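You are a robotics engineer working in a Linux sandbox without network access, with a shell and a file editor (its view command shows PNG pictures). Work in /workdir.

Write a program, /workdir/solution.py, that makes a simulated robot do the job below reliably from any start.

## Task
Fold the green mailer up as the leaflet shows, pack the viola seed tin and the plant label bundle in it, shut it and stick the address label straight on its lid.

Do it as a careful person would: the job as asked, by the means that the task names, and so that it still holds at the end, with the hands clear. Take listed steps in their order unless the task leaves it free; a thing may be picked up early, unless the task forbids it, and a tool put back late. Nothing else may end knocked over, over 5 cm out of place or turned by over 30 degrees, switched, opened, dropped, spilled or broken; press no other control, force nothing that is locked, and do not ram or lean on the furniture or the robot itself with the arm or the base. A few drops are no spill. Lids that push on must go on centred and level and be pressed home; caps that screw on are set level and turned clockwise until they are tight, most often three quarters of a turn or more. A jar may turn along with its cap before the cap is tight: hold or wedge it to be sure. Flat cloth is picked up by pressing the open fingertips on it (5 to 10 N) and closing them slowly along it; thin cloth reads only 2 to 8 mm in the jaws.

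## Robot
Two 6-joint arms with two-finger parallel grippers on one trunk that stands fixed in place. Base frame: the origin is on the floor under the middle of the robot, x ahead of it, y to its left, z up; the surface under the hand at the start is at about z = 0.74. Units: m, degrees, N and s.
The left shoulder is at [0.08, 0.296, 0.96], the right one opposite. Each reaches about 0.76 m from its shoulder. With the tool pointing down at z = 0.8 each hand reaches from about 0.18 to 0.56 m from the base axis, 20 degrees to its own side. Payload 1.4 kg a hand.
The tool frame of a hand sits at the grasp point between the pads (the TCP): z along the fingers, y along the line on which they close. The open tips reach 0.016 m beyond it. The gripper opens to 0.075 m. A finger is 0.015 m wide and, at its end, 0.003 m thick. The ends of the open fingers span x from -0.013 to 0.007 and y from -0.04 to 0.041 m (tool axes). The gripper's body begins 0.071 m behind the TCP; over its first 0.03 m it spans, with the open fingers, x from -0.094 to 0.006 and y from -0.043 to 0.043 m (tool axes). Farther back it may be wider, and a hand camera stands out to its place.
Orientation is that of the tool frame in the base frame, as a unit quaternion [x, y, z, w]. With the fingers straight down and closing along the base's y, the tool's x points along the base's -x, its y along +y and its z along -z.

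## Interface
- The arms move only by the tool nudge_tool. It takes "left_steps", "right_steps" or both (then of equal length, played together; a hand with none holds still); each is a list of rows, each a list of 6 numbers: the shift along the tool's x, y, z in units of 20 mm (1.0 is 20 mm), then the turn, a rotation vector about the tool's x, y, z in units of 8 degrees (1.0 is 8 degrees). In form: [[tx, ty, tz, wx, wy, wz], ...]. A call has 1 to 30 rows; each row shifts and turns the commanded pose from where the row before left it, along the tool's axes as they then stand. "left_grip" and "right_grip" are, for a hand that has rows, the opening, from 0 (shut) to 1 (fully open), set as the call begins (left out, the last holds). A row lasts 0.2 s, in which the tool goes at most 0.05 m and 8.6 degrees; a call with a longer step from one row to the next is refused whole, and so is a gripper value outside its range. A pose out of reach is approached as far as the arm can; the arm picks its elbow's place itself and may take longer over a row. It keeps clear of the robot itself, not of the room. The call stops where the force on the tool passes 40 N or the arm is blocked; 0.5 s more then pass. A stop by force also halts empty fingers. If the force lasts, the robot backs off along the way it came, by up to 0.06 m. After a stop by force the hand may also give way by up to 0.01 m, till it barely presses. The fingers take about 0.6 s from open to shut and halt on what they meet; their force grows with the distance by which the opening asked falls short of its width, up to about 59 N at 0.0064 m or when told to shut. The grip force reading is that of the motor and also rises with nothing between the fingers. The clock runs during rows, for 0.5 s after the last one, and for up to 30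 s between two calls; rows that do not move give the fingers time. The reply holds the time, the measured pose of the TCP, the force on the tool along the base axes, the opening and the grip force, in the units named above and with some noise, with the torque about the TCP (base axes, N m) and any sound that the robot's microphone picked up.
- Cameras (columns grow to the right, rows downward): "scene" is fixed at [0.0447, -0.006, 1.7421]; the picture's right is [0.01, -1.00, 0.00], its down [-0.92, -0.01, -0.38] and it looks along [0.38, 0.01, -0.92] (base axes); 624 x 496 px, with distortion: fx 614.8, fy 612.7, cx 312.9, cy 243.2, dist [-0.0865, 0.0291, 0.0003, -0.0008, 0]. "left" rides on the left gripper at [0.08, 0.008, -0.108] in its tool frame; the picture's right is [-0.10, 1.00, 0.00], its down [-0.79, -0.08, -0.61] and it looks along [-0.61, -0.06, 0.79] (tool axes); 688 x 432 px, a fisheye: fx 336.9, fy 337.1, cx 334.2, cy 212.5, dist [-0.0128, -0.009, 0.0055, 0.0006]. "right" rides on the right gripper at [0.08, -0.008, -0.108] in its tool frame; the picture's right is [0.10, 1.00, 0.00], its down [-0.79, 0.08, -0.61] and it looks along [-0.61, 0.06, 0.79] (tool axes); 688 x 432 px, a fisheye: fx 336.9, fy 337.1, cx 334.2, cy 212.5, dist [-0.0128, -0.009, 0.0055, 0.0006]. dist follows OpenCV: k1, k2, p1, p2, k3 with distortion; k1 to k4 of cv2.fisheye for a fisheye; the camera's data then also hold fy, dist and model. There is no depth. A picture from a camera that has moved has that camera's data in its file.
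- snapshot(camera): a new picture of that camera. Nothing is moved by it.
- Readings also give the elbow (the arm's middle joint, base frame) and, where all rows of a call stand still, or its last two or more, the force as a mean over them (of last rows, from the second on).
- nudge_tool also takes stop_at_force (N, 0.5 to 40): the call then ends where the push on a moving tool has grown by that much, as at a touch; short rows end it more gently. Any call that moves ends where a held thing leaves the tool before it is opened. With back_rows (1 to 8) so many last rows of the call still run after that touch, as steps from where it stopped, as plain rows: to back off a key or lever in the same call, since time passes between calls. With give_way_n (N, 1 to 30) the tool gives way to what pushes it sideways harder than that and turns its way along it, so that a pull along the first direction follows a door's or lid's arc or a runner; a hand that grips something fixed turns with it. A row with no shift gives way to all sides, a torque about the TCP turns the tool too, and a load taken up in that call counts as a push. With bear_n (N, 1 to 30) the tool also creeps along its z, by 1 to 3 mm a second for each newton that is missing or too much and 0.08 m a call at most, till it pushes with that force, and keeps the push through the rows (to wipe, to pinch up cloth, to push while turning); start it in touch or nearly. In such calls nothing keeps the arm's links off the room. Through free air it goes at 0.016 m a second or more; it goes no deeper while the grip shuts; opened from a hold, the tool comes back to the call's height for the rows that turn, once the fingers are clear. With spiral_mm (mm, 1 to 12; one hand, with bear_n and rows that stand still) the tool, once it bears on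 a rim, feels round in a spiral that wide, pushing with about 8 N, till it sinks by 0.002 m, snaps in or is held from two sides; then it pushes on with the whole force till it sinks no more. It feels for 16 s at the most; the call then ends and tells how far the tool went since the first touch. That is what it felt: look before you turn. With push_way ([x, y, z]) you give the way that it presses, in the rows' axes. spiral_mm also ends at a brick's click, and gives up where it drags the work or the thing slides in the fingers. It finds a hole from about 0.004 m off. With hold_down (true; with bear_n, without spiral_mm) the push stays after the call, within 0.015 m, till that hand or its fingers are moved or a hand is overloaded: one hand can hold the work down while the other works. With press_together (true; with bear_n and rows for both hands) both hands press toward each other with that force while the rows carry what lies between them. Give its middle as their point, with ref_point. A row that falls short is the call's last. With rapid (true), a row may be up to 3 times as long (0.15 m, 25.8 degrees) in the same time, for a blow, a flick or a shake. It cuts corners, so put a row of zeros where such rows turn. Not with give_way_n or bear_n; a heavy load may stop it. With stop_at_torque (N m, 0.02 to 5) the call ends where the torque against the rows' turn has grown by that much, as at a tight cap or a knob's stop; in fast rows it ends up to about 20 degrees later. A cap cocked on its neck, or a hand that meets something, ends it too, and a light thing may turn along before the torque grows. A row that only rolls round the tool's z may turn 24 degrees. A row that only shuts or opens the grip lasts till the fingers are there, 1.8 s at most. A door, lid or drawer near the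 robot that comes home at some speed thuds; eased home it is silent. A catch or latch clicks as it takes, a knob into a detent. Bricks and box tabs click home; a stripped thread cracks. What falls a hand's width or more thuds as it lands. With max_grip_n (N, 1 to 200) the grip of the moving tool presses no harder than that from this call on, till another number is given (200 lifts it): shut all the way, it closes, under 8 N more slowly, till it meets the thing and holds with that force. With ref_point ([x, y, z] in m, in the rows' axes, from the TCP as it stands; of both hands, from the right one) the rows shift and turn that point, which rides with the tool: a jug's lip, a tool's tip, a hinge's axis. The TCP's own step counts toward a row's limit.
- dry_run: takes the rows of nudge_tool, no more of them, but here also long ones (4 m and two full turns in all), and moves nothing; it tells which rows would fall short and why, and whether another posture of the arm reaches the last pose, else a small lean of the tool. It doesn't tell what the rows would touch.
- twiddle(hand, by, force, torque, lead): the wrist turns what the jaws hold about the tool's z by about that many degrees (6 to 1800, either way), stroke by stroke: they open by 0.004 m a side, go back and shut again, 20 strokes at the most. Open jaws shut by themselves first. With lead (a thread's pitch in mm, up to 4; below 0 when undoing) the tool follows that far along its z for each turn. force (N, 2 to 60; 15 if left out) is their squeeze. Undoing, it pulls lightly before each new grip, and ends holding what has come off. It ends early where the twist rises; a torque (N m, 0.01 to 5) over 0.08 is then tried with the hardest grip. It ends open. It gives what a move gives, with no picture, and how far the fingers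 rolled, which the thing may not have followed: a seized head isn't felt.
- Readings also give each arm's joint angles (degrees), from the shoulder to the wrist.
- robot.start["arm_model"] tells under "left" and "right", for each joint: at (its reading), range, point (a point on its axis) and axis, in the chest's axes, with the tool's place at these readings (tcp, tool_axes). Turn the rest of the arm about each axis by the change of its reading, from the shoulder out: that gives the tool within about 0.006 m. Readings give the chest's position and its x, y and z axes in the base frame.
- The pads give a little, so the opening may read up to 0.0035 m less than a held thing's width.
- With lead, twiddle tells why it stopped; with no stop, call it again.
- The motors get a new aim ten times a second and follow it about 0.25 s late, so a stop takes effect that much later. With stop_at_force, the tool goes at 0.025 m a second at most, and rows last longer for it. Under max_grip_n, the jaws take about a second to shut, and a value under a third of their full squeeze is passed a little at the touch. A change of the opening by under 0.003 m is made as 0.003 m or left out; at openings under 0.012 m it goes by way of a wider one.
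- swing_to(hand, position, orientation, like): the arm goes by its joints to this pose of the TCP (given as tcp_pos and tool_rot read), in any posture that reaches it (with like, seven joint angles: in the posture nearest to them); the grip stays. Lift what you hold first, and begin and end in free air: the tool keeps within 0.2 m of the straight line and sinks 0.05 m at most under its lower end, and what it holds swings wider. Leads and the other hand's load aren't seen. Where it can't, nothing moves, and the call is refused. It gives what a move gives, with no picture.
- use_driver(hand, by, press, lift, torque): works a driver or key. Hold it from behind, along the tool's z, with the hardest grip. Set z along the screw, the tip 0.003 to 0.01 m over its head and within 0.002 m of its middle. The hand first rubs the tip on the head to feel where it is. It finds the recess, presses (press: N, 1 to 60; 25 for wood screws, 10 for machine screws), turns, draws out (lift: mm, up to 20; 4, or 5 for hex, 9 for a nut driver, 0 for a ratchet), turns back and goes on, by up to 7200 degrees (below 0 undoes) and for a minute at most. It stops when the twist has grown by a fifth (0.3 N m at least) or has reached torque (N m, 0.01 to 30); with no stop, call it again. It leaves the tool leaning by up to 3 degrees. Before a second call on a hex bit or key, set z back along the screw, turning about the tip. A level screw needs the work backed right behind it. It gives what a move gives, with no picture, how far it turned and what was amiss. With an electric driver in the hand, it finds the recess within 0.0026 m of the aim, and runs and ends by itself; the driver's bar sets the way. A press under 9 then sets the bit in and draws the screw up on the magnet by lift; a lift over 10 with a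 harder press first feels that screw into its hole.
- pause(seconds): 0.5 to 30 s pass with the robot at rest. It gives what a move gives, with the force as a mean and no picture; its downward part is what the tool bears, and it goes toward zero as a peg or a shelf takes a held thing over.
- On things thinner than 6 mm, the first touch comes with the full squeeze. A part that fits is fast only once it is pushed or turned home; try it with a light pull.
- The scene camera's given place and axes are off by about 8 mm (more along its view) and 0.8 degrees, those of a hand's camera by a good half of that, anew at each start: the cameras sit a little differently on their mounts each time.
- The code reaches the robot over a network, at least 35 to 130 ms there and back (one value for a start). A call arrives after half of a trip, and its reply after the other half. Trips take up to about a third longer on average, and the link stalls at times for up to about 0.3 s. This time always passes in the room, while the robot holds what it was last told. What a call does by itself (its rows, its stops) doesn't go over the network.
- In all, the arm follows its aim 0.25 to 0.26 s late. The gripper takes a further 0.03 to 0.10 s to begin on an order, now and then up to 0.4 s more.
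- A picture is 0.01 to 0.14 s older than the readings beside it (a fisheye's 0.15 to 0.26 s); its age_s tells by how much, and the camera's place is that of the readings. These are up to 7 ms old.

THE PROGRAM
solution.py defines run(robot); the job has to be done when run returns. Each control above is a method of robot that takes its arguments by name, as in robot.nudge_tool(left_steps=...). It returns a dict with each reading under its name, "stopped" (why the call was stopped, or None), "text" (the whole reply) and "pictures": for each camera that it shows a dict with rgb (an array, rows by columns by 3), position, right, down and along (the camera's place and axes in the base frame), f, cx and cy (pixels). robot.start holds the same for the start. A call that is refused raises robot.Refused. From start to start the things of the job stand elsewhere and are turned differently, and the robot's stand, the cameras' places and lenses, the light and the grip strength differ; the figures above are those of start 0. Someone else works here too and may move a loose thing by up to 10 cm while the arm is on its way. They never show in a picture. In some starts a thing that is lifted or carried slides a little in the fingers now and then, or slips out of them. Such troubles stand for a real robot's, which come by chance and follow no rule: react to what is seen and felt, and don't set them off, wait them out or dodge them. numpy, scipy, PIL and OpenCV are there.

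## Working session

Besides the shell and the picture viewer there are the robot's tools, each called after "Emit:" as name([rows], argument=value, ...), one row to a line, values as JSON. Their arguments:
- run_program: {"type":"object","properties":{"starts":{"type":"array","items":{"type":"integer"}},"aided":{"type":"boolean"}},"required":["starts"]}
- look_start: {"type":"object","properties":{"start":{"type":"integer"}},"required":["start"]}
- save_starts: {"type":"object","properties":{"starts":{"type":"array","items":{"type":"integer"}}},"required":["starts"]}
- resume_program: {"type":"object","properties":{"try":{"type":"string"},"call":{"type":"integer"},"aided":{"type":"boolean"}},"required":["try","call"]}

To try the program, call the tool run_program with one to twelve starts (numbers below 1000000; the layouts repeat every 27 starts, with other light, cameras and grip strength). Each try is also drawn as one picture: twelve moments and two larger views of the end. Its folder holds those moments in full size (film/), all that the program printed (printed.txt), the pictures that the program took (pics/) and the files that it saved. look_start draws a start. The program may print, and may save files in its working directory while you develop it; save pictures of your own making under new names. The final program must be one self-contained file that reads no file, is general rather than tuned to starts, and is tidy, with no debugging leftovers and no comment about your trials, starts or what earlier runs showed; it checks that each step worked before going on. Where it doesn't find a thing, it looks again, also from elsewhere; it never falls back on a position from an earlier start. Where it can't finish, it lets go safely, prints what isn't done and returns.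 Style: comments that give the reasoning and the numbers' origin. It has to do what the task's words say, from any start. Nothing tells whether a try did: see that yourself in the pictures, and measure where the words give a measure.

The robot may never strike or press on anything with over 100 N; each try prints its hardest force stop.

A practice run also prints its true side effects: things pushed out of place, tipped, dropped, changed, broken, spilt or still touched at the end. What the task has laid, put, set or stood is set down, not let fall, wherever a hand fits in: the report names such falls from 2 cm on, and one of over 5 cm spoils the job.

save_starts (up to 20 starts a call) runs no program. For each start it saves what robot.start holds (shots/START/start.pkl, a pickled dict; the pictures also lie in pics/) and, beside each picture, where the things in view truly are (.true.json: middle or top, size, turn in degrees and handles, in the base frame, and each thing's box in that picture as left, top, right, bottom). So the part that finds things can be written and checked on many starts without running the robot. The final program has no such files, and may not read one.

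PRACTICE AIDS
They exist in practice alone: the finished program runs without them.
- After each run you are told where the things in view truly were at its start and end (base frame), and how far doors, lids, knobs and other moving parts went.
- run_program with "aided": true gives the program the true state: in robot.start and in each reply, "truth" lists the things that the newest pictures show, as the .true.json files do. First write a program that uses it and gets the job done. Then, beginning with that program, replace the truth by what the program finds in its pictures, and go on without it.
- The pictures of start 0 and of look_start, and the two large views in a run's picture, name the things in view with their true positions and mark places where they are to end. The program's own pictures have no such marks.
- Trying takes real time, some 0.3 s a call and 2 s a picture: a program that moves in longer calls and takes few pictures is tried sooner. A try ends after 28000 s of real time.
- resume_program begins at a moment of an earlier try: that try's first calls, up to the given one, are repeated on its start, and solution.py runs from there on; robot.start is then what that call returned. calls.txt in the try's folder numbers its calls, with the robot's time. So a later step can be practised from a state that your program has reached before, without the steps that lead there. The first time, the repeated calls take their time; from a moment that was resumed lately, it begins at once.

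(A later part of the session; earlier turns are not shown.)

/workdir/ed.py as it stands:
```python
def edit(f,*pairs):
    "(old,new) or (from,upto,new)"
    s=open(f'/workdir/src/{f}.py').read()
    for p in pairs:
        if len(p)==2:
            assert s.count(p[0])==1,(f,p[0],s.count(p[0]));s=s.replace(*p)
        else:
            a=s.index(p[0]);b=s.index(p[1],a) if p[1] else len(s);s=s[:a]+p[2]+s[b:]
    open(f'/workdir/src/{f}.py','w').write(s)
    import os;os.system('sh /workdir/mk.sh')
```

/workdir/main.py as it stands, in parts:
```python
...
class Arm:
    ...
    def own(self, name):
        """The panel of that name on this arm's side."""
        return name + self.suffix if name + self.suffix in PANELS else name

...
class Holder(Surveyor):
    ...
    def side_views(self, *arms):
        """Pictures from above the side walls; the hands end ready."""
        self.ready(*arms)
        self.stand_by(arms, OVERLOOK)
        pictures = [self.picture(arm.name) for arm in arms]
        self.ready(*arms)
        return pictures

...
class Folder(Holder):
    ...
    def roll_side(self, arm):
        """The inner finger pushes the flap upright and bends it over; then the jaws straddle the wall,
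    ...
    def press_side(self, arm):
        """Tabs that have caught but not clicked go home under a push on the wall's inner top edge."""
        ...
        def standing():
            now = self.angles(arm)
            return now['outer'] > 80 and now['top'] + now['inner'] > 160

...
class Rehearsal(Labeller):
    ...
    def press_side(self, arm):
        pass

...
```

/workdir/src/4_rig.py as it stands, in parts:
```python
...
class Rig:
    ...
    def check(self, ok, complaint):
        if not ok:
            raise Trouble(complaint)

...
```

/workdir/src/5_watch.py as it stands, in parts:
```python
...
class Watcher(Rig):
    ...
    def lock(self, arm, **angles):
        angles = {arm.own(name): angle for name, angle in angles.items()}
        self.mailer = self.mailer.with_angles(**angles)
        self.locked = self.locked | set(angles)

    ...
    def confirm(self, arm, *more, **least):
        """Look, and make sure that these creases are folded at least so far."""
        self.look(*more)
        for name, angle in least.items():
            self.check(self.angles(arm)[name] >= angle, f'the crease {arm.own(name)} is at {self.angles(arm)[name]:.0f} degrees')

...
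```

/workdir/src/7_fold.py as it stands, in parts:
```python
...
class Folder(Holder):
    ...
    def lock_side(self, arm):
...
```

```bash
cd /workdir && sed -n 140,303p src/8_pack.py
```

```text
    def pack(self, thing):
        """One that has slipped from the jaws may have landed in the tray."""
        arm = self.left
        if self.carrier() or self.in_tray(thing, self.pictures).score < thing.sure:
            if not self.carrier():
                pitch = min(10, self.grip_for(thing, self.room.places[thing]).pitch)
                self.place_for(Packer.stow, {(thing, pitch): 0}, reaching_in=True)
                self.pick(thing)
            self.stow(thing, self.grip.pitch)
            from_above = self.picture(arm.name)
            self.leave_tray(arm)
            self.check(self.in_tray(thing, [from_above]).score > 0.5, f'the {thing.name} does not show in the tray')
        if thing is TIN:
            self.push_tin_home(arm)
        self.loose.remove(thing)
        del self.room.places[thing]

    def fold_tuck(self, arm, farthest=145):
        """Pinched from the side and rolled over its crease; a push would only shut the lid."""
        self.hold_side(self.other(arm))
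        now, approach = self.angles(arm), unit(vec(0.02, 1, 0.25))

        def on_tuck(angle, away=0):
            angles = dict(back=now['back'], lid=now['lid'], tuck=angle)
            point, turn = jaws_on('tuck', TUCK_U + 33, 55, approach, -1, **angles)
            # Beyond a right angle, a push on the flap no longer bends the lid.
            return To(point + away * approach, turn, np.interp(angle, (85, 115), (0, 7)) * facing('tuck', **angles))

        halfway = To(vec(20, 180, 230), pointing(-unit(vec(0, 1, 1.2)), -X))
        # The wrist's roll ends short of an unfolded flap, so the jaws begin 20 degrees on.
        first = max(20, now['tuck'])
        self.go(arm, halfway, on_tuck(now['tuck'], 60)._replace(turn=on_tuck(first).turn), gap=44, stride=30)
        self.go(arm, To(on_tuck(now['tuck']).point), stride=12, still=1)
        self.pinch(arm, 40, on_tuck(first)._replace(rows=4), between=(1, 10))  # held askew, it reads thicker
        self.expect(arm, lid=4, tuck=70)
        self.go(arm, *[on_tuck(a) for a in np.linspace(first, farthest, 14)[1:]], still=1)
        self.hold_still(arm, 15)
        self.go(arm, *[on_tuck(a) for a in np.linspace(farthest, 0.58 * farthest, 7)[1:]])
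        self.go(arm, To(rows=2), on_tuck(0.58 * farthest, 60), gap=26)
        self.go(arm, halfway._replace(point=vec(0, 200, 190)), READY, stride=30)
        self.leave_side(self.other(arm))
        self.confirm(arm, tuck=52)

    def start_wing(self, arm):
        """Its heel clears the side wall by 1 mm, and not at all once a push has bent the lid forward.
        So the first part of the turn is made in the jaws, with the lid held back."""
        def turned(wing, lid):
            angles = dict(back=90, lid=lid, wing=wing)
            return To(*jaws_on('wing', 170, 104, folded('wing', angles)[1] @ vec(0.65, 0.75, 0), **angles))

        self.grip_wing(arm, 40)
        self.expect(arm, wing=35, lid=0)
        self.go(arm, *[turned(a, -9) for a in (0, 15, 30, 45, 60)], turned(66, 0), stride=6, still=1)
        self.hold_still(arm, 8)
        self.go(arm, turned(40, 5), stride=6)
        self.let_go(arm, 30, 60)
        self.ready(arm)
        self.confirm(arm, wing=10)

    def fold_wing(self, arm):
        """It should come to rest at a right angle: under 85 degrees its edge lands on the side wall,
        and beyond 100 it is in the tuck flap's way. So each further sweep goes just a little farther,
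        unless the last one left it so low that the finger must have missed."""
        farthest = 151 + 6 * np.clip(self.sweeps[arm.name] - (self.angles(arm)['wing'] < 75), 0, 2)
        self.hold_side(self.other(arm))
        if self.angles(arm)['wing'] < 30:
            self.start_wing(arm)
        now = self.angles(arm)

        def behind(angle, share=1.0, off=4):
            # The lid gives some degrees under the push.
            angles = dict(back=now['back'], lid=now['lid'] + 4 * share * np.cos(np.radians(angle)), wing=angle)
            return To(spot('wing', 166, WING_V + 40, -off, **angles), leaning(np.interp(angle, (0, 150), (-5, 38)), -50),
                      4 * share * facing('wing', **angles))

        # The finger is 20 mm wide at its end, and the lid's lean is only known to 5 degrees.
        start, clear = behind(10, 0, 26), behind(80, 0, 20).point
        self.go(arm, To(vec(10, 200, 150), start.turn), To(start.point + vec(3, 45, 30)), start, gap=0, still=1)
        self.expect(arm, wing=92)
        self.go(arm, *[behind(a) for a in np.linspace(25, farthest, 13)], still=1)
        self.mark('wing')
        self.wait(15)
        self.sweeps = {**self.sweeps, arm.name: self.sweeps[arm.name] + 1}
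        self.go(arm, *[behind(a, (a - 85) / (farthest - 85)) for a in np.linspace(farthest, 85, 5)], To(clear, push=0),
                To(clear + vec(-10, 70, 30)), READY)
        self.leave_side(self.other(arm))
        self.confirm(arm, wing=87 if self.sweeps[arm.name] < 2 else 82)

    def tuck_in(self, arm):
        """The flap only clears the front wall when bent beyond 106 degrees. One fingertip presses on
        it and so brings the lid down; the other then comes on the lid, and the fork holds the corner bent."""
        now = self.angles(arm)

        def on_tuck(lid, tuck, lean, force=0, off=0, rows=2):
            return To(spot('tuck', TUCK_U + 25, 10, -off, back=now['back'], lid=max(lid, now['lid']), tuck=tuck),
                      leaning(lean, -10, -90), -force * Z, rows)

        def front(gap):
            return vec(3, -gap / 2 - 1, 16)

        def rear(gap):
            return vec(3, gap / 2, 16)

        lid, tuck = now['lid'], now['tuck']
        self.go(arm, To(vec(0, 170, 220), leaning(6, -10, -90)), on_tuck(lid, tuck, 6, 0, 35, None), on_tuck(lid, tuck, 6, 0, 8),
                tip=front(40), gap=40, stride=30)
        self.go(arm, on_tuck(lid, tuck, 6), on_tuck(lid, max(tuck, 88), 6, 3), on_tuck(lid + 2, 100, 6, 6),
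                on_tuck(lid + 7, 108, 6, 8.5), tip=front(40), still=1)
        self.mark('press')
        self.go(arm, *[on_tuck(max(a, lid + 10), *rest) for a, *rest in ((20, 108, 6, 7), (32, 103, 6, 5), (43, 100, 8, 4))],
                tip=front(40), still=1)
        self.mark('43')
        self.go(arm, on_tuck(48, 120, 17, 3.5, rows=3), tip=front(28), gap=28, still=2)
        self.mark('fork')
        self.go(arm, on_tuck(60, 120, 26, 3, rows=3), tip=front(28), still=1)
        self.mark('60')
        # A free lid keeps the hand up by 5 to 14 mm. To force one that is held up would crush the
        # flap's crease, whose spring is all that keeps the lid shut.
        if self.at(arm)[2] > self.aimed_at(arm)[2] + 17 and self.catches < 2:
            self.catches += 1
            raise Trouble('a wing caught on its side wall')
        for gap in (28, 22, 16):  # a flap that has landed on the wall's top keeps the hand up, and is bent more
            self.go(arm, on_tuck(74, 118, 34, 3, rows=3), tip=front(28), gap=gap, still=1)
            self.mark('in')
            if inside := self.at(arm)[2] < self.aimed_at(arm)[2] + 11:
                break
        self.check(inside, 'the tuck flap did not clear the front wall')
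        # Let go now, the lid would spring up again. So the rear finger stays on it while the hand
        # turns upright, which lifts the front finger out. Once that is above the wall the jaws
        # open wide, or else the corner may stay wedged in them.
        self.go(arm, on_lid(78, leaning(34, -10, -90), 3)._replace(rows=2), on_lid(79, leaning(17, -10, -90), 5),
                tip=rear(34), gap=34, still=1)
        self.mark('half')
        self.go(arm, on_lid(79, leaning(8, -10, -90), 5)._replace(rows=2), on_lid(79, leaning(-4, -10, -90), 5),
                tip=rear(52), gap=52, still=1)
        self.mark('upright')
        self.press_home(arm, leaning(-4, -10, -90), rear(52))

    def press_home(self, arm, turn, tip):
        """The flap's friction on the front wall then keeps the lid shut."""
        self.expect(arm, lid=91, tuck=88)
        self.go(arm, on_lid(90, turn, 5)._replace(rows=5), on_lid(90, turn, 10)._replace(rows=3), tip=tip, still=1)
        self.mark('pressed')
        self.wait(15)
        self.go(arm, on_lid(90, turn), on_lid(90, turn, off=60), READY, tip=tip)
        self.confirm(arm, lid=SHUT)

    def press_lid(self, arm):
        lid, turn = self.angles(arm)['lid'] + self.angles(arm)['back'] - 90, leaning(8, -5)
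        self.go(arm, on_lid(lid, turn, off=50), on_lid(lid, turn, off=8), gap=0)
        self.press_home(arm, turn, TIP)

    def shut(self, arm):
        if self.angles(arm)['lid'] < 64:
            widest = min(self.arms, key=lambda hand: self.angles(hand)['wing'])
            if self.angles(widest)['wing'] < 85 + 3 * self.catches:
                self.fold_wing(widest)
            self.tuck_in(arm)
        else:
            self.press_lid(arm)
        self.lock(arm, wing=90, wing_r=90, tuck=88)
```

```bash
cd /workdir && mkdir -p old/src_2055 && cp src/*.py old/src_2055/ && cat > /tmp/e.py <<'E'
import sys;sys.path.insert(0,'/workdir')
from ed import edit
edit('7_fold',('''        """Tabs that have caught but not clicked go home under a push on the wall's inner top edge."""''',
'''        """The tabs click with the inner wall still 1 mm high. A push on its top edge takes it the
        rest of the way, and also clicks tabs that have only caught."""'''),
('''        self.sounds = ''
        if not standing():
            self.roll_side(arm)
        if self.sounds.count('click') < 2:
            self.confirm(arm, *self.side_views(arm))
            self.check(standing(), f'the {arm.name} wall sprang open again')
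            self.press_side(arm)
            self.check('click' in self.sounds, f'the tabs of the {arm.name} wall did not click')
        self.lock(arm, outer=90, top=82, inner=98, front_ear=90, back_ear=90)
''','''        self.sounds = ''
        if not standing():
            self.roll_side(arm)
        if self.sounds.count('click') < 2:
            self.confirm(arm, *self.side_views(arm))
            self.check(standing(), f'the {arm.name} wall sprang open again')
        try:
            self.press_side(arm)
        finally:  # tabs click only once, so that must not be forgotten over a mishap
            if 'click' in self.sounds:
                self.lock(arm, outer=90, top=90, inner=90, front_ear=90, back_ear=90)
        self.check('click' in self.sounds, f'the tabs of the {arm.name} wall did not click')
'''))
E
grep -n "def lock" -A8 src/5_watch.py; grep -n "sounds" src/*.py; sed -n '/    def move/,/    def go/p' src/4_rig.py
```

```text
63:    def lock(self, arm, **angles):
64-        angles = {arm.own(name): angle for name, angle in angles.items()}
65-        self.mailer = self.mailer.with_angles(**angles)
66-        self.locked = self.locked | set(angles)
67-
68-    def expect(self, arm, **angles):
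69-        self.expected = {**self.expected, **{arm.own(name): angle for name, angle in angles.items()}}
70-
71-    def look(self, *more, unsure=False):
src/4_rig.py:15:        self.sounds = ''
src/4_rig.py:25:            self.sounds += ' '.join(re.findall('heard: (.*)', reply['text'])) + ' '
src/7_fold.py:435:                if arm.squeeze < 25 and self.sounds.count('click') < 2:
src/7_fold.py:438:            if self.sounds.count('click') >= 2:
src/7_fold.py:460:        self.sounds = ''
src/7_fold.py:463:        if self.sounds.count('click') < 2:
src/7_fold.py:467:            self.check('click' in self.sounds, f'the tabs of the {arm.name} wall did not click')
    def move(self, paths, frame=None, tip=TIP, stride=20, gap=None, squeeze=200, still=0):
        """Play a path for one arm or for both, in the mailer's frame unless another is given."""
        plans = {arm: arm.plan(steps or [To()], frame or self.mailer.frame, tip, stride) for arm, steps in paths.items()}
        length = max(map(len, plans.values())) + still
        queue = [{arm: plan[min(i, len(plan) - 1)] for arm, plan in plans.items()} for i in range(length)]
        options = {} if gap is None else {arm.name + '_grip': gap / OPEN for arm in paths}
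        # Lifting the limit on the squeeze while opening jerks what is held, so it is only set to close.
        if gap is not None and all(gap <= max(arm.gap, 0) for arm in paths):
            options['max_grip_n'] = squeeze
        stops = 0
        while queue:
            rows, sources, poses = self.rows_for(queue)
            reply = self.call('nudge_tool', **options, **{arm.name + '_steps': rows[arm] for arm in rows})
            if reply['stopped']:
                stops += 1
                row = self.after_stop(reply['stopped'], stops)
                # A stop takes the push out of both hands, so both are sent their commands again.
                queue = [{**{arm: arm.sent for arm in self.arms}, **entry} for entry in queue[sources[min(row, len(sources)) - 1]:]]
                for arm in self.arms:
                    arm.sent = arm.reading
            else:
                queue, options = queue[sources[self.rows_done(reply['text'], poses) - 1] + 1:], {}

    def after_stop(self, reason, stops):
        """The row to go on from, if the stop was harmless: card that only shifted in the jaws, a single
        jolt to the hand that holds the mailer, or a hand that counts as blocked by what it is meant to push."""
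        where = re.search(r'row (\d+) \((left|right) hand\): the (held|force|arm)', reason)
        if where:
            arm = getattr(self, where.group(2))
            harmless = {'held': arm.gap > 0.8 and stops < 5, 'force': arm.push[2] < -10 and stops < 2,
                        'arm': arm.push.any() and stops < 2}
            if harmless[where.group(3)]:
                return int(where.group(1))
        for arm in self.arms:
            arm.resync()
        raise Trouble('a move ' + reason.split(';')[0])

    def rows_done(self, text, poses):
        """A row that falls short ends the call, and the command stays where that row got to. With
        the soft joints' long way to a push, a little short only means a little less force."""
        shortfalls = re.findall(r'(left|right) hand out of reach.*?row (\d+).*?short by ([\d.]+) m', text)
        done = min([int(row) for _, row, _ in shortfalls] + [len(commands) - 1 for commands in poses.values()])
        for arm, commands in poses.items():
            short = sum(1000 * float(metres) for name, _, metres in shortfalls if name == arm.name)
            (tcp0, tool0), (tcp1, tool1) = commands[done - 1:done + 1]
            share = max(0, 1 - short / (norm(tcp1 - tcp0) + 1e-9))
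            arm.sent = tcp0 + share * (tcp1 - tcp0), tool0 @ rotation(share * rotvec_of(tool0.T @ tool1))
        if any(float(metres) > 0.025 for _, _, metres in shortfalls):
            raise Trouble('a move fell short')
        return done

    @staticmethod
    def rows_for(queue):
        """As much of the queue as fits in one call: the rows, the entry that each comes from, and
        the commanded poses before and after each."""
        rows, sources, poses = {arm: [] for arm in queue[0]}, [], {arm: [arm.sent] for arm in queue[0]}
        for i, entry in enumerate(queue):
            changes = {arm: (tcp - arm.sent[0], rotvec_of(arm.sent[1].T @ tool)) for arm, (tcp, tool) in entry.items()}
            # A row may go 50 mm and 8.6 degrees, and a call may have 30 rows.
            count = 1 + int(max(max(norm(shift) / 49, np.degrees(norm(turn)) / 8.5) for shift, turn in changes.values()))
            if len(sources) + count > 30:
                break
            for arm, (shift, turn) in changes.items():
                for _ in range(count):
                    tcp, tool = poses[arm][-1]
                    rows[arm].append((np.r_[shift @ tool / 20, np.degrees(turn) / 8] / count).tolist())
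                    poses[arm].append((tcp + shift / count, tool @ rotation(turn / count)))
                arm.sent = entry[arm]
            sources += [i] * count
        return rows, sources, poses

    def go(self, arm, *steps, **options):
```

```bash
cd /workdir && cat > /tmp/e.py <<'E'
import sys;sys.path.insert(0,'/workdir')
from ed import edit
edit('7_fold',('''        """Tabs that have caught but not clicked go home under a push on the wall's inner top edge."""''',
'''        """The tabs click with the inner wall still 1 mm high. A push on its top edge takes it the
        rest of the way, and also clicks tabs that have only caught."""'''),
('''        self.sounds = ''
        if not standing():
            self.roll_side(arm)
''','''        if not standing():
            self.sounds = ''
            self.roll_side(arm)
'''),
('''        self.lock(arm, outer=90, top=82, inner=98, front_ear=90, back_ear=90)
''','''        self.lock(arm, outer=90, top=90, inner=90, front_ear=90, back_ear=90)
        self.sounds = ''
'''),
('''        self.lock_side(arm)
        if helper''','''        if arm.own('outer') not in self.locked:
            self.lock_side(arm)
        self.press_side(arm)
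        if helper'''))
edit('A_job',('''    def press_side(self, arm):
        pass

''',''))
E
python /tmp/e.py && sed -n '/def press_side/,$p' src/7_fold.py; cat reh.py | head -30
```

```text
    def press_side(self, arm):
        """The tabs click with the inner wall still 1 mm high. A push on its top edge takes it the
        rest of the way, and also clicks tabs that have only caught."""
        top = vec(-8, 87.5, 63)
        self.go(arm, To(top + vec(-15, 30, 50), leaning(20, -5, -90)), To(top + 12 * Z), gap=0)
        self.go(arm, To(top, rows=3))
        for force in (12, 20):
            self.go(arm, To(push=-force * Z, rows=4), still=1)
            self.mark(f'press{force}')
        self.unpin(arm, To(top + vec(-20, 60, 50)))
        self.ready(arm)

    def lock_side(self, arm):
        def standing():
            now = self.angles(arm)
            return now['outer'] > 80 and now['top'] + now['inner'] > 160

        if not standing():
            self.sounds = ''
            self.roll_side(arm)
        if self.sounds.count('click') < 2:
            self.confirm(arm, *self.side_views(arm))
            self.check(standing(), f'the {arm.name} wall sprang open again')
            self.press_side(arm)
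            self.check('click' in self.sounds, f'the tabs of the {arm.name} wall did not click')
        self.lock(arm, outer=90, top=90, inner=90, front_ear=90, back_ear=90)
        self.sounds = ''

    def fold_side(self, arm):
        helper = self.other(arm)
        if self.angles(arm)['outer'] < 22 and min(self.angles(arm)[ear] for ear in ('front_ear', 'back_ear')) < 65:
            self.fold_ears(arm)
        if helper.own('outer') in self.locked:
            self.hold_side(helper)
        else:
            self.hold_floor(helper)
        if self.angles(arm)['outer'] < 30:
            self.make_way(arm)
            self.raise_side(arm)
        self.make_way(arm)
        if helper.own('outer') not in self.locked:  # on the floor it would be in the way
            self.pin(helper, 0, 130, leaning(32, -12), 12, via=[To(vec(-25, 40, 90)), To(vec(-25, 130, 90))])
            self.make_way(arm)  # its wrist may have brushed the lid
        if arm.own('outer') not in self.locked:
            self.lock_side(arm)
        self.press_side(arm)
        if helper.own('outer') in self.locked:
            self.leave_side(helper)
        else:
            self.unpin(helper)
            self.ready(helper)
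        self.look()


"dev: collect the poses of a stage without a robot"
from geo2 import *
import main
def rehearse(cls,angles,f):
    class Reh(cls):
        def __init__(s):
            s.left,s.right=s.arms=LA,RA;s.mailer=Mailer((390,0,0),angles);s.poses=[];s.last={a:(READY.point,READY.turn,TIP) for a in s.arms};s.gaps={a:40 for a in s.arms};s.sounds='';s.push={};s.locked=set()
        def move(s,paths,frame=None,tip=TIP,gap=None,**k):
            for a,steps in paths.items():
                if gap is not None: s.gaps[a]=gap
                for st in steps:
                    p0,R0,t0=s.last[a];p=p0+R0@(tip-t0) if st.point is None else st.point;R=R0 if st.turn is None else st.turn
                    s.last[a]=(p,R,tip);s.push[a]=s.push.get(a,0*X) if st.push is None else st.push*np.ones(3);s.poses.append((a,To(p,R,s.push[a]),tip,s.gaps[a]))
        def at(s,a,tip=TIP,frame=None): p0,R0,t0=s.last[a];return p0+R0@(tip-t0)
        aimed_at=at
        def look(s,arm=None,**k): s.mailer=s.mailer.with_angles(**{(arm or LA).own(n):v for n,v in k.items()})
        def wait(s,t): pass
        def settle(s,a): pass
    j=Reh();f(j,LA,RA);return j.poses
def worst(poses,pose):
    fr=flat_frame(*pose);Q=np.array([a.joints_at(st,fr,tip) for a,st,tip,g in poses]);M=margin(Q);i=M.min(1).argmin()
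    return M.min(),i,M[i].argmin()
def table(tag,poses,xs=(330,370,410,450),ys=(-60,0,60),yaws=(-15,0,15)):
    print(tag)
    for yaw in yaws: print(f'  yaw{yaw:4d} '+' | '.join(' '.join(f'{worst(poses,(x,y,yaw))[0]:4.0f}' for x in xs) for y in ys),' worst at centre',worst(poses,(390,0,yaw))[1:])

def bodyroom(poses,pose):
    fr=flat_frame(*pose);out=[]
    for a,st,tip,g in poses:
        q=a.joints_at(st,fr,tip);a.aim_q=q;tcp,tool=a.command(q,fr[1]@a.mirror@st.push,a.mirror@tip)
```

Emit:
run_program(starts=[457,458,459,460,461,462,463,464,465,466], aided=true)

```text
start 457: the program ran to its end; ended at 1452 s after 723 calls; force stops 1, the hardest at 40 N; side effects: none; picture: runs/151_start457/film.png
truly, at the start (base frame, m): green mailer middle [0.319, -0.019, 0.741], turned -69.0 degrees; viola seed tin middle [0.472, 0.281, 0.748], turned -87.0 degrees; green mailer inside top [0.322, -0.018, 0.743], turned -69.0 degrees; plant label bundle middle [0.269, 0.278, 0.748], turned -33.0 degrees; address label middle [0.48, -0.334, 0.815], turned -57.0 degrees; green mailer left back ear middle [0.354, 0.117, 0.741], turned to 0.0 degrees (shut 90.0, open 0.0); green mailer left wall top middle [0.261, 0.128, 0.741], turned to 0.0 degrees (shut 90.0, open 0.0); green mailer left outer wall middle [0.273, 0.096, 0.741], turned to -0.0 degrees (shut 90.0, open 0.0); green mailer left inner wall middle [0.249, 0.159, 0.741], turned to 0.0 degrees (shut 90.0, open 0.0); green mailer left lid wing middle [0.435, 0.139, 0.741], turned to 0.0 degrees (shut 90.0, open 0.0); green mailer left front ear middle [0.2, 0.056, 0.741], turned to -0.0 degrees (shut 90.0, open 0.0); green mailer back wall middle [0.397, 0.012, 0.741], turned to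 -0.0 degrees (shut 90.0, open 0.0); green mailer front wall middle [0.241, -0.05, 0.741], turned to 0.0 degrees (shut 90.0, open 0.0); green mailer right front ear middle [0.283, -0.155, 0.741], turned to -0.0 degrees (shut 90.0, open 0.0); green mailer lid middle [0.473, 0.042, 0.741], turned to -0.0 degrees (shut 90.0, open 0.0); green mailer right outer wall middle [0.364, -0.134, 0.741], turned to -0.0 degrees (shut 90.0, open 0.0)
truly, at the end (base frame, m): address label middle [0.419, -0.045, 0.802], turned -83.0 degrees; green mailer left wall top middle [0.402, 0.066, 0.803], turned to 81.5 degrees (shut 90.0, open 0.0); green mailer right wall top middle [0.425, -0.113, 0.802], turned to 91.2 degrees (shut 90.0, open 0.0); green mailer left outer wall middle [0.402, 0.07, 0.772], turned to 89.6 degrees (shut 90.0, open 0.0); green mailer right outer wall middle [0.425, -0.116, 0.772], turned to 89.6 degrees (shut 90.0, open 0.0); green mailer left inner wall middle [0.402, 0.063, 0.774], turned to 97.8 degrees (shut 90.0, open 0.0); green mailer left lid wing middle [0.404, 0.059, 0.778], turned to 89.7 degrees (shut 90.0, open 0.0); green mailer right lid wing middle [0.425, -0.105, 0.778], turned to 89.0 degrees (shut 90.0, open 0.0); green mailer right inner wall middle [0.425, -0.109, 0.772], turned to 88.1 degrees (shut 90.0, open 0.0); label feeder middle [0.514, -0.312, 0.777], turned -57.0 degrees; green mailer lid middle [0.414, -0.023, 0.8], turned to 91.5 degrees (shut 90.0, open 0.0); green mailer front wall middle [0.36, -0.03, 0.772], turned to 89.4 degrees (shut 90.0, open 0.0); green mailer back wall middle [0.466, -0.016, 0.772], turned to 91.1 degrees (shut 90.0, open 0.0); blue blotter middle [0.393, 0.485, 0.751], turned -89.0 degrees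; batten rest middle [0.356, 0.485, 0.744], turned -90.0 degrees; cover card middle [0.308, 0.485, 0.751], turned -89.0 degrees
truly, parts that move: green mailer left back ear turns from 90 (shut) to 0 (open) degrees: 0 at the start, -35.1 to 161.5 on the way, 89.5 at the end; green mailer left wall top turns from 90 (shut) to 0 (open) degrees: 0 at the start, 0 to 93.3 on the way, 81.5 at the end; green mailer left outer wall turns from 90 (shut) to 0 (open) degrees: -0 at the start, -6.6 to 90.6 on the way, 89.6 at the end; green mailer left inner wall turns from 90 (shut) to 0 (open) degrees: 0 at the start, -0.1 to 111.5 on the way, 97.8 at the end; green mailer left lid wing turns from 90 (shut) to 0 (open) degrees: 0 at the start, -30.5 to 156 on the way, 89.7 at the end; green mailer left front ear turns from 90 (shut) to 0 (open) degrees: -0 at the start, -33.8 to 164.5 on the way, 89.5 at the end; green mailer back wall turns from 90 (shut) to 0 (open) degrees: -0 at the start, -0 to 91.7 on the way, 91.1 at the end; green mailer front wall turns from 90 (shut) to 0 (open) degrees: 0 at the start, 0 to 144.8 on the way, 89.4 at the end
479 While trying to pack the label bundle: the plant label bundle is not in the middle of the jaws.
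673 While trying to stick on the label: a move stopped in row 10 (right hand): the held thing left the tool.
The mailer is folded, packed, shut and labelled.

start 458: the program ran to its end; ended at 1181 s after 578 calls; force stops 0; side effects: sp box left side is still touched; sp box left inner is still touched; picture: runs/151_start458/film.png
truly, at the start (base frame, m): green mailer middle [0.283, 0.176, 0.741], turned -91.0 degrees; viola seed tin middle [0.284, 0.469, 0.748], turned -146.0 degrees; green mailer inside top [0.287, 0.176, 0.743], turned -91.0 degrees; plant label bundle middle [0.423, 0.414, 0.748], turned 161.0 degrees; address label middle [0.389, -0.252, 0.815], turned -101.0 degrees; green mailer right outer wall middle [0.281, 0.052, 0.741], turned to -0.0 degrees (shut 90.0, open 0.0); green mailer right wall top middle [0.281, 0.019, 0.741], turned to 0.0 degrees (shut 90.0, open 0.0); green mailer right inner wall middle [0.28, -0.015, 0.741], turned to 0.0 degrees (shut 90.0, open 0.0); green mailer right front ear middle [0.199, 0.064, 0.741], turned to -0.0 degrees (shut 90.0, open 0.0); green mailer left inner wall middle [0.286, 0.368, 0.741], turned to 0.0 degrees (shut 90.0, open 0.0); green mailer right back ear middle [0.364, 0.062, 0.741], turned to 0.0 degrees (shut 90.0, open 0.0); green mailer left wall top middle [0.286, 0.334, 0.741], turned to 0.0 degrees (shut 90.0, open 0.0); green mailer left back ear middle [0.368, 0.288, 0.741], turned to 0.0 degrees (shut 90.0, open 0.0); green mailer left outer wall middle [0.285, 0.3, 0.741], turned to -0.0 degrees (shut 90.0, open 0.0); green mailer front wall middle [0.199, 0.178, 0.741], turned to -0.0 degrees (shut 90.0, open 0.0); green mailer back wall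 middle [0.367, 0.175, 0.741], turned to -0.0 degrees (shut 90.0, open 0.0)
truly, at the end (base frame, m): green mailer middle [0.402, 0.166, 0.741], turned -86.0 degrees; viola seed tin middle [0.284, 0.469, 0.748], turned -146.0 degrees; green mailer inside top [0.406, 0.166, 0.743], turned -86.0 degrees; plant label bundle middle [0.423, 0.414, 0.748], turned 161.0 degrees; address label middle [0.389, -0.252, 0.815], turned -101.0 degrees; green mailer left inner wall middle [0.396, 0.252, 0.773], turned to 99.1 degrees (shut 90.0, open 0.0); green mailer left outer wall middle [0.396, 0.259, 0.772], turned to 90.1 degrees (shut 90.0, open 0.0); green mailer left wall top middle [0.396, 0.255, 0.803], turned to 81.3 degrees (shut 90.0, open 0.0); green mailer front wall middle [0.348, 0.162, 0.772], turned to 89.6 degrees (shut 90.0, open 0.0); green mailer left lid wing middle [0.444, 0.273, 0.855], turned to -0.7 degrees (shut 90.0, open 0.0); green mailer back wall middle [0.456, 0.169, 0.772], turned to 89.7 degrees (shut 90.0, open 0.0); green mailer right lid wing middle [0.464, 0.066, 0.855], turned to -16.2 degrees (shut 90.0, open 0.0); green mailer right wall top middle [0.408, 0.076, 0.803], turned to 86.3 degrees (shut 90.0, open 0.0); green mailer lid middle [0.451, 0.169, 0.854], turned to 5.7 degrees (shut 90.0, open 0.0); green mailer right outer wall middle [0.408, 0.072, 0.772], turned to 89.6 degrees (shut 90.0, open 0.0); green mailer right inner wall middle [0.408, 0.079, 0.773], turned to 93.0 degrees (shut 90.0, open 0.0)
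truly, parts that move: green mailer right outer wall turns from 90 (shut) to 0 (open) degrees: -0 at the start, -0.1 to 90.4 on the way, 89.6 at the end; green mailer right wall top turns from 90 (shut) to 0 (open) degrees: 0 at the start, 0 to 99.5 on the way, 86.3 at the end; green mailer right inner wall turns from 90 (shut) to 0 (open) degrees: 0 at the start, 0 to 106.1 on the way, 93 at the end; green mailer right front ear turns from 90 (shut) to 0 (open) degrees: -0 at the start, -32.3 to 142.7 on the way, 89.5 at the end; green mailer left inner wall turns from 90 (shut) to 0 (open) degrees: 0 at the start, -0.5 to 109.3 on the way, 99.1 at the end; green mailer right back ear turns from 90 (shut) to 0 (open) degrees: 0 at the start, -24.8 to 160.4 on the way, 89.6 at the end; green mailer left wall top turns from 90 (shut) to 0 (open) degrees: 0 at the start, -0.8 to 88.8 on the way, 81.3 at the end; green mailer left back ear turns from 90 (shut) to 0 (open) degrees: 0 at the start, -24.8 to 161.2 on the way, 89.8 at the end
418 While trying to fold the other side wall: the tabs of the right wall did not click.
458 While trying to fold the other side wall: the tabs of the right wall did not click.
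498 While trying to fold the other side wall: the tabs of the right wall did not click.
538 While trying to fold the other side wall: the tabs of the right wall did not click.
578 While trying to fold the other side wall: the tabs of the right wall did not click.

start 459: the program ran to its end; ended at 1500 s after 700 calls; force stops 0; side effects: none; picture: runs/151_start459/film.png
truly, at the start (base frame, m): green mailer middle [0.262, 0.03, 0.741], turned -84.0 degrees; viola seed tin middle [0.348, 0.322, 0.748], turned -77.0 degrees; green mailer inside top [0.266, 0.03, 0.743], turned -84.0 degrees; plant label bundle middle [0.457, 0.369, 0.748], turned -151.0 degrees; address label middle [0.477, -0.249, 0.815], turned -65.0 degrees; green mailer right outer wall middle [0.276, -0.094, 0.741], turned to -0.0 degrees (shut 90.0, open 0.0); green mailer right wall top middle [0.279, -0.127, 0.741], turned to 0.0 degrees (shut 90.0, open 0.0); green mailer left inner wall middle [0.242, 0.22, 0.741], turned to 0.0 degrees (shut 90.0, open 0.0); green mailer right back ear middle [0.357, -0.074, 0.741], turned to 0.0 degrees (shut 90.0, open 0.0); green mailer right front ear middle [0.192, -0.092, 0.741], turned to -0.0 degrees (shut 90.0, open 0.0); green mailer left wall top middle [0.245, 0.187, 0.741], turned to 0.0 degrees (shut 90.0, open 0.0); green mailer right inner wall middle [0.283, -0.16, 0.741], turned to 0.0 degrees (shut 90.0, open 0.0); green mailer back wall middle [0.346, 0.039, 0.741], turned to -0.0 degrees (shut 90.0, open 0.0); green mailer front wall middle [0.179, 0.021, 0.741], turned to 0.0 degrees (shut 90.0, open 0.0); green mailer left outer wall middle [0.249, 0.153, 0.741], turned to -0.0 degrees (shut 90.0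, open 0.0); green mailer left back ear middle [0.332, 0.151, 0.741], turned to 0.0 degrees (shut 90.0, open 0.0)
truly, at the end (base frame, m): green mailer middle [0.402, 0.008, 0.741], turned -90.0 degrees; address label middle [0.406, -0.013, 0.802], turned -90.0 degrees; green mailer right wall top middle [0.402, -0.082, 0.802], turned to 92.5 degrees (shut 90.0, open 0.0); green mailer left wall top middle [0.402, 0.098, 0.803], turned to 85.6 degrees (shut 90.0, open 0.0); green mailer right outer wall middle [0.402, -0.086, 0.772], turned to 89.6 degrees (shut 90.0, open 0.0); green mailer left outer wall middle [0.403, 0.101, 0.772], turned to 89.6 degrees (shut 90.0, open 0.0); green mailer right inner wall middle [0.402, -0.079, 0.772], turned to 86.8 degrees (shut 90.0, open 0.0); green mailer right lid wing middle [0.403, -0.074, 0.778], turned to 90.2 degrees (shut 90.0, open 0.0); green mailer left inner wall middle [0.402, 0.094, 0.773], turned to 93.7 degrees (shut 90.0, open 0.0); green mailer left lid wing middle [0.404, 0.09, 0.778], turned to 89.0 degrees (shut 90.0, open 0.0); label feeder middle [0.514, -0.232, 0.777], turned -65.0 degrees; green mailer lid middle [0.403, 0.008, 0.8], turned to 91.4 degrees (shut 90.0, open 0.0); green mailer front wall middle [0.348, 0.008, 0.772], turned to 89.3 degrees (shut 90.0, open 0.0); green mailer back wall middle [0.455, 0.008, 0.772], turned to 91.1 degrees (shut 90.0, open 0.0); blue blotter middle [0.393, 0.535, 0.751], turned -89.0 degrees; batten rest middle [0.355, 0.535, 0.744], turned -90.0 degrees
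truly, parts that move: green mailer right outer wall turns from 90 (shut) to 0 (open) degrees: -0 at the start, -0.1 to 90.5 on the way, 89.6 at the end; green mailer right wall top turns from 90 (shut) to 0 (open) degrees: 0 at the start, 0 to 95 on the way, 92.5 at the end; green mailer left inner wall turns from 90 (shut) to 0 (open) degrees: 0 at the start, -0.1 to 110.9 on the way, 93.7 at the end; green mailer right back ear turns from 90 (shut) to 0 (open) degrees: 0 at the start, -28.1 to 166.1 on the way, 89.5 at the end; green mailer right front ear turns from 90 (shut) to 0 (open) degrees: -0 at the start, -30 to 158.2 on the way, 89.5 at the end; green mailer left wall top turns from 90 (shut) to 0 (open) degrees: 0 at the start, -0.3 to 99.2 on the way, 85.6 at the end; green mailer right inner wall turns from 90 (shut) to 0 (open) degrees: 0 at the start, -0.2 to 111.4 on the way, 86.8 at the end; green mailer back wall turns from 90 (shut) to 0 (open) degrees: -0 at the start, -0 to 92.9 on the way, 91.1 at the end
473 While trying to pack the label bundle: the plant label bundle is not in the middle of the jaws.
The mailer is folded, packed, shut and labelled.

start 460: the program ran to its end; ended at 1341 s after 663 calls; force stops 0; side effects: none; picture: runs/151_start460/film.png
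truly, at the start (base frame, m): green mailer middle [0.343, -0.104, 0.741], turned -105.0 degrees; viola seed tin middle [0.35, 0.261, 0.748], turned -95.0 degrees; green mailer inside top [0.347, -0.105, 0.743], turned -105.0 degrees; plant label bundle middle [0.423, 0.219, 0.748], turned -75.0 degrees; address label middle [0.309, -0.447, 0.815], turned -121.0 degrees; green mailer right outer wall middle [0.312, -0.224, 0.741], turned to -0.0 degrees (shut 90.0, open 0.0); green mailer right front ear middle [0.234, -0.192, 0.741], turned to -0.0 degrees (shut 90.0, open 0.0); green mailer front wall middle [0.263, -0.083, 0.741], turned to 0.0 degrees (shut 90.0, open 0.0); green mailer left inner wall middle [0.393, 0.081, 0.741], turned to 0.0 degrees (shut 90.0, open 0.0); green mailer left front ear middle [0.293, 0.027, 0.741], turned to -0.0 degrees (shut 90.0, open 0.0); green mailer right wall top middle [0.303, -0.257, 0.741], turned to 0.0 degrees (shut 90.0, open 0.0); green mailer left wall top middle [0.384, 0.049, 0.741], turned to 0.0 degrees (shut 90.0, open 0.0); green mailer left outer wall middle [0.375, 0.016, 0.741], turned to -0.0 degrees (shut 90.0, open 0.0); green mailer right back ear middle [0.394, -0.235, 0.741], turned to 0.0 degrees (shut 90.0, open 0.0); green mailer right inner wall middle [0.294, -0.289, 0.741], turned to 0.0 degrees (shut 90.0, open 0.0); green mailer back wall middle [0.425, -0.126, 0.741], turned to -0.0 degrees (shut 90.0, open 0.0)
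truly, at the end (base frame, m): address label middle [0.362, 0.019, 0.802], turned -86.0 degrees; green mailer right wall top middle [0.367, -0.054, 0.802], turned to 92.3 degrees (shut 90.0, open 0.0); green mailer left wall top middle [0.359, 0.126, 0.803], turned to 85.0 degrees (shut 90.0, open 0.0); green mailer right outer wall middle [0.367, -0.057, 0.772], turned to 89.6 degrees (shut 90.0, open 0.0); green mailer left outer wall middle [0.359, 0.13, 0.772], turned to 89.6 degrees (shut 90.0, open 0.0); green mailer right inner wall middle [0.367, -0.05, 0.772], turned to 87.0 degrees (shut 90.0, open 0.0); green mailer right lid wing middle [0.368, -0.045, 0.778], turned to 90.8 degrees (shut 90.0, open 0.0); green mailer left inner wall middle [0.359, 0.122, 0.773], turned to 94.3 degrees (shut 90.0, open 0.0); green mailer left lid wing middle [0.36, 0.118, 0.778], turned to 89.0 degrees (shut 90.0, open 0.0); green mailer lid middle [0.363, 0.036, 0.8], turned to 91.4 degrees (shut 90.0, open 0.0); green mailer front wall middle [0.309, 0.034, 0.772], turned to 89.3 degrees (shut 90.0, open 0.0); cover card middle [0.358, 0.435, 0.751], turned -89.0 degrees; pink blotter middle [0.273, 0.435, 0.751], turned -91.0 degrees; green mailer back wall middle [0.416, 0.039, 0.772], turned to 91.1 degrees (shut 90.0, open 0.0); batten rest middle [0.406, 0.435, 0.744], turned -90.0 degrees; blue blotter middle [0.443, 0.435, 0.751], turned -89.0 degrees
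truly, parts that move: green mailer right outer wall turns from 90 (shut) to 0 (open) degrees: -0 at the start, -0.5 to 90.5 on the way, 89.6 at the end; green mailer right front ear turns from 90 (shut) to 0 (open) degrees: -0 at the start, -25.8 to 155 on the way, 89.5 at the end; green mailer front wall turns from 90 (shut) to 0 (open) degrees: 0 at the start, 0 to 145.7 on the way, 89.3 at the end; green mailer left inner wall turns from 90 (shut) to 0 (open) degrees: 0 at the start, -0.1 to 110.9 on the way, 94.3 at the end; green mailer left front ear turns from 90 (shut) to 0 (open) degrees: -0 at the start, -32.8 to 166.3 on the way, 89.5 at the end; green mailer right wall top turns from 90 (shut) to 0 (open) degrees: 0 at the start, 0 to 99 on the way, 92.3 at the end; green mailer left wall top turns from 90 (shut) to 0 (open) degrees: 0 at the start, 0 to 98.2 on the way, 85 at the end; green mailer left outer wall turns from 90 (shut) to 0 (open) degrees: -0 at the start, -6.1 to 90.4 on the way, 89.6 at the end
The mailer is folded, packed, shut and labelled.

start 461: the program ran to its end; ended at 1340 s after 647 calls; force stops 0; side effects: none; picture: runs/151_start461/film.png
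truly, at the start (base frame, m): green mailer middle [0.365, -0.032, 0.741], turned -77.0 degrees; viola seed tin middle [0.429, 0.368, 0.748], turned -160.0 degrees; green mailer inside top [0.369, -0.031, 0.743], turned -77.0 degrees; plant label bundle middle [0.458, 0.235, 0.748], turned 170.0 degrees; address label middle [0.461, -0.363, 0.815], turned -71.0 degrees; green mailer right front ear middle [0.311, -0.161, 0.741], turned to -0.0 degrees (shut 90.0, open 0.0); green mailer front wall middle [0.284, -0.051, 0.741], turned to 0.0 degrees (shut 90.0, open 0.0); green mailer right outer wall middle [0.394, -0.153, 0.741], turned to -0.0 degrees (shut 90.0, open 0.0); green mailer right wall top middle [0.401, -0.186, 0.741], turned to 0.0 degrees (shut 90.0, open 0.0); green mailer left wall top middle [0.329, 0.122, 0.741], turned to 0.0 degrees (shut 90.0, open 0.0); green mailer left inner wall middle [0.321, 0.154, 0.741], turned to 0.0 degrees (shut 90.0, open 0.0); green mailer left outer wall middle [0.337, 0.089, 0.741], turned to -0.0 degrees (shut 90.0, open 0.0); green mailer right inner wall middle [0.409, -0.218, 0.741], turned to 0.0 degrees (shut 90.0, open 0.0); green mailer left front ear middle [0.259, 0.059, 0.741], turned to -0.0 degrees (shut 90.0, open 0.0); green mailer right back ear middle [0.472, -0.123, 0.741], turned to 0.0 degrees (shut 90.0, open 0.0); green mailer back wall middle [0.447, -0.013, 0.741], turned to -0.0 degrees (shut 90.0, open 0.0)
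truly, at the end (base frame, m): address label middle [0.365, -0.048, 0.802], turned -95.0 degrees; green mailer right wall top middle [0.359, -0.119, 0.802], turned to 92.4 degrees (shut 90.0, open 0.0); green mailer left wall top middle [0.376, 0.061, 0.803], turned to 85.9 degrees (shut 90.0, open 0.0); green mailer right outer wall middle [0.359, -0.122, 0.772], turned to 89.6 degrees (shut 90.0, open 0.0); green mailer left outer wall middle [0.377, 0.064, 0.772], turned to 89.6 degrees (shut 90.0, open 0.0); green mailer right inner wall middle [0.36, -0.115, 0.772], turned to 87.0 degrees (shut 90.0, open 0.0); green mailer right lid wing middle [0.361, -0.11, 0.778], turned to 91.0 degrees (shut 90.0, open 0.0); green mailer left inner wall middle [0.376, 0.057, 0.773], turned to 93.4 degrees (shut 90.0, open 0.0); green mailer left lid wing middle [0.377, 0.053, 0.778], turned to 89.0 degrees (shut 90.0, open 0.0); green mailer lid middle [0.368, -0.029, 0.8], turned to 91.4 degrees (shut 90.0, open 0.0); green mailer front wall middle [0.314, -0.024, 0.772], turned to 89.3 degrees (shut 90.0, open 0.0); green mailer back wall middle [0.42, -0.034, 0.772], turned to 91.1 degrees (shut 90.0, open 0.0); label feeder middle [0.499, -0.349, 0.777], turned -71.0 degrees; pink blotter middle [0.323, 0.535, 0.751], turned -91.0 degrees; cover card middle [0.408, 0.535, 0.751], turned -89.0 degrees; batten rest middle [0.456, 0.535, 0.744], turned -90.0 degrees
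truly, parts that move: green mailer right front ear turns from 90 (shut) to 0 (open) degrees: -0 at the start, -27.2 to 158.3 on the way, 89.5 at the end; green mailer front wall turns from 90 (shut) to 0 (open) degrees: 0 at the start, 0 to 146.2 on the way, 89.3 at the end; green mailer right outer wall turns from 90 (shut) to 0 (open) degrees: -0 at the start, -1 to 90.5 on the way, 89.6 at the end; green mailer right wall top turns from 90 (shut) to 0 (open) degrees: 0 at the start, -1.3 to 99.1 on the way, 92.4 at the end; green mailer left wall top turns from 90 (shut) to 0 (open) degrees: 0 at the start, 0 to 95.1 on the way, 85.9 at the end; green mailer left inner wall turns from 90 (shut) to 0 (open) degrees: 0 at the start, -0.1 to 110 on the way, 93.4 at the end; green mailer left outer wall turns from 90 (shut) to 0 (open) degrees: -0 at the start, -7.3 to 90.6 on the way, 89.6 at the end; green mailer right inner wall turns from 90 (shut) to 0 (open) degrees: 0 at the start, -1.3 to 111.7 on the way, 87 at the end
The mailer is folded, packed, shut and labelled.

start 462: the program ran to its end; ended at 1365 s after 676 calls; force stops 1, the hardest at 40 N; side effects: none; picture: runs/151_start462/film.png
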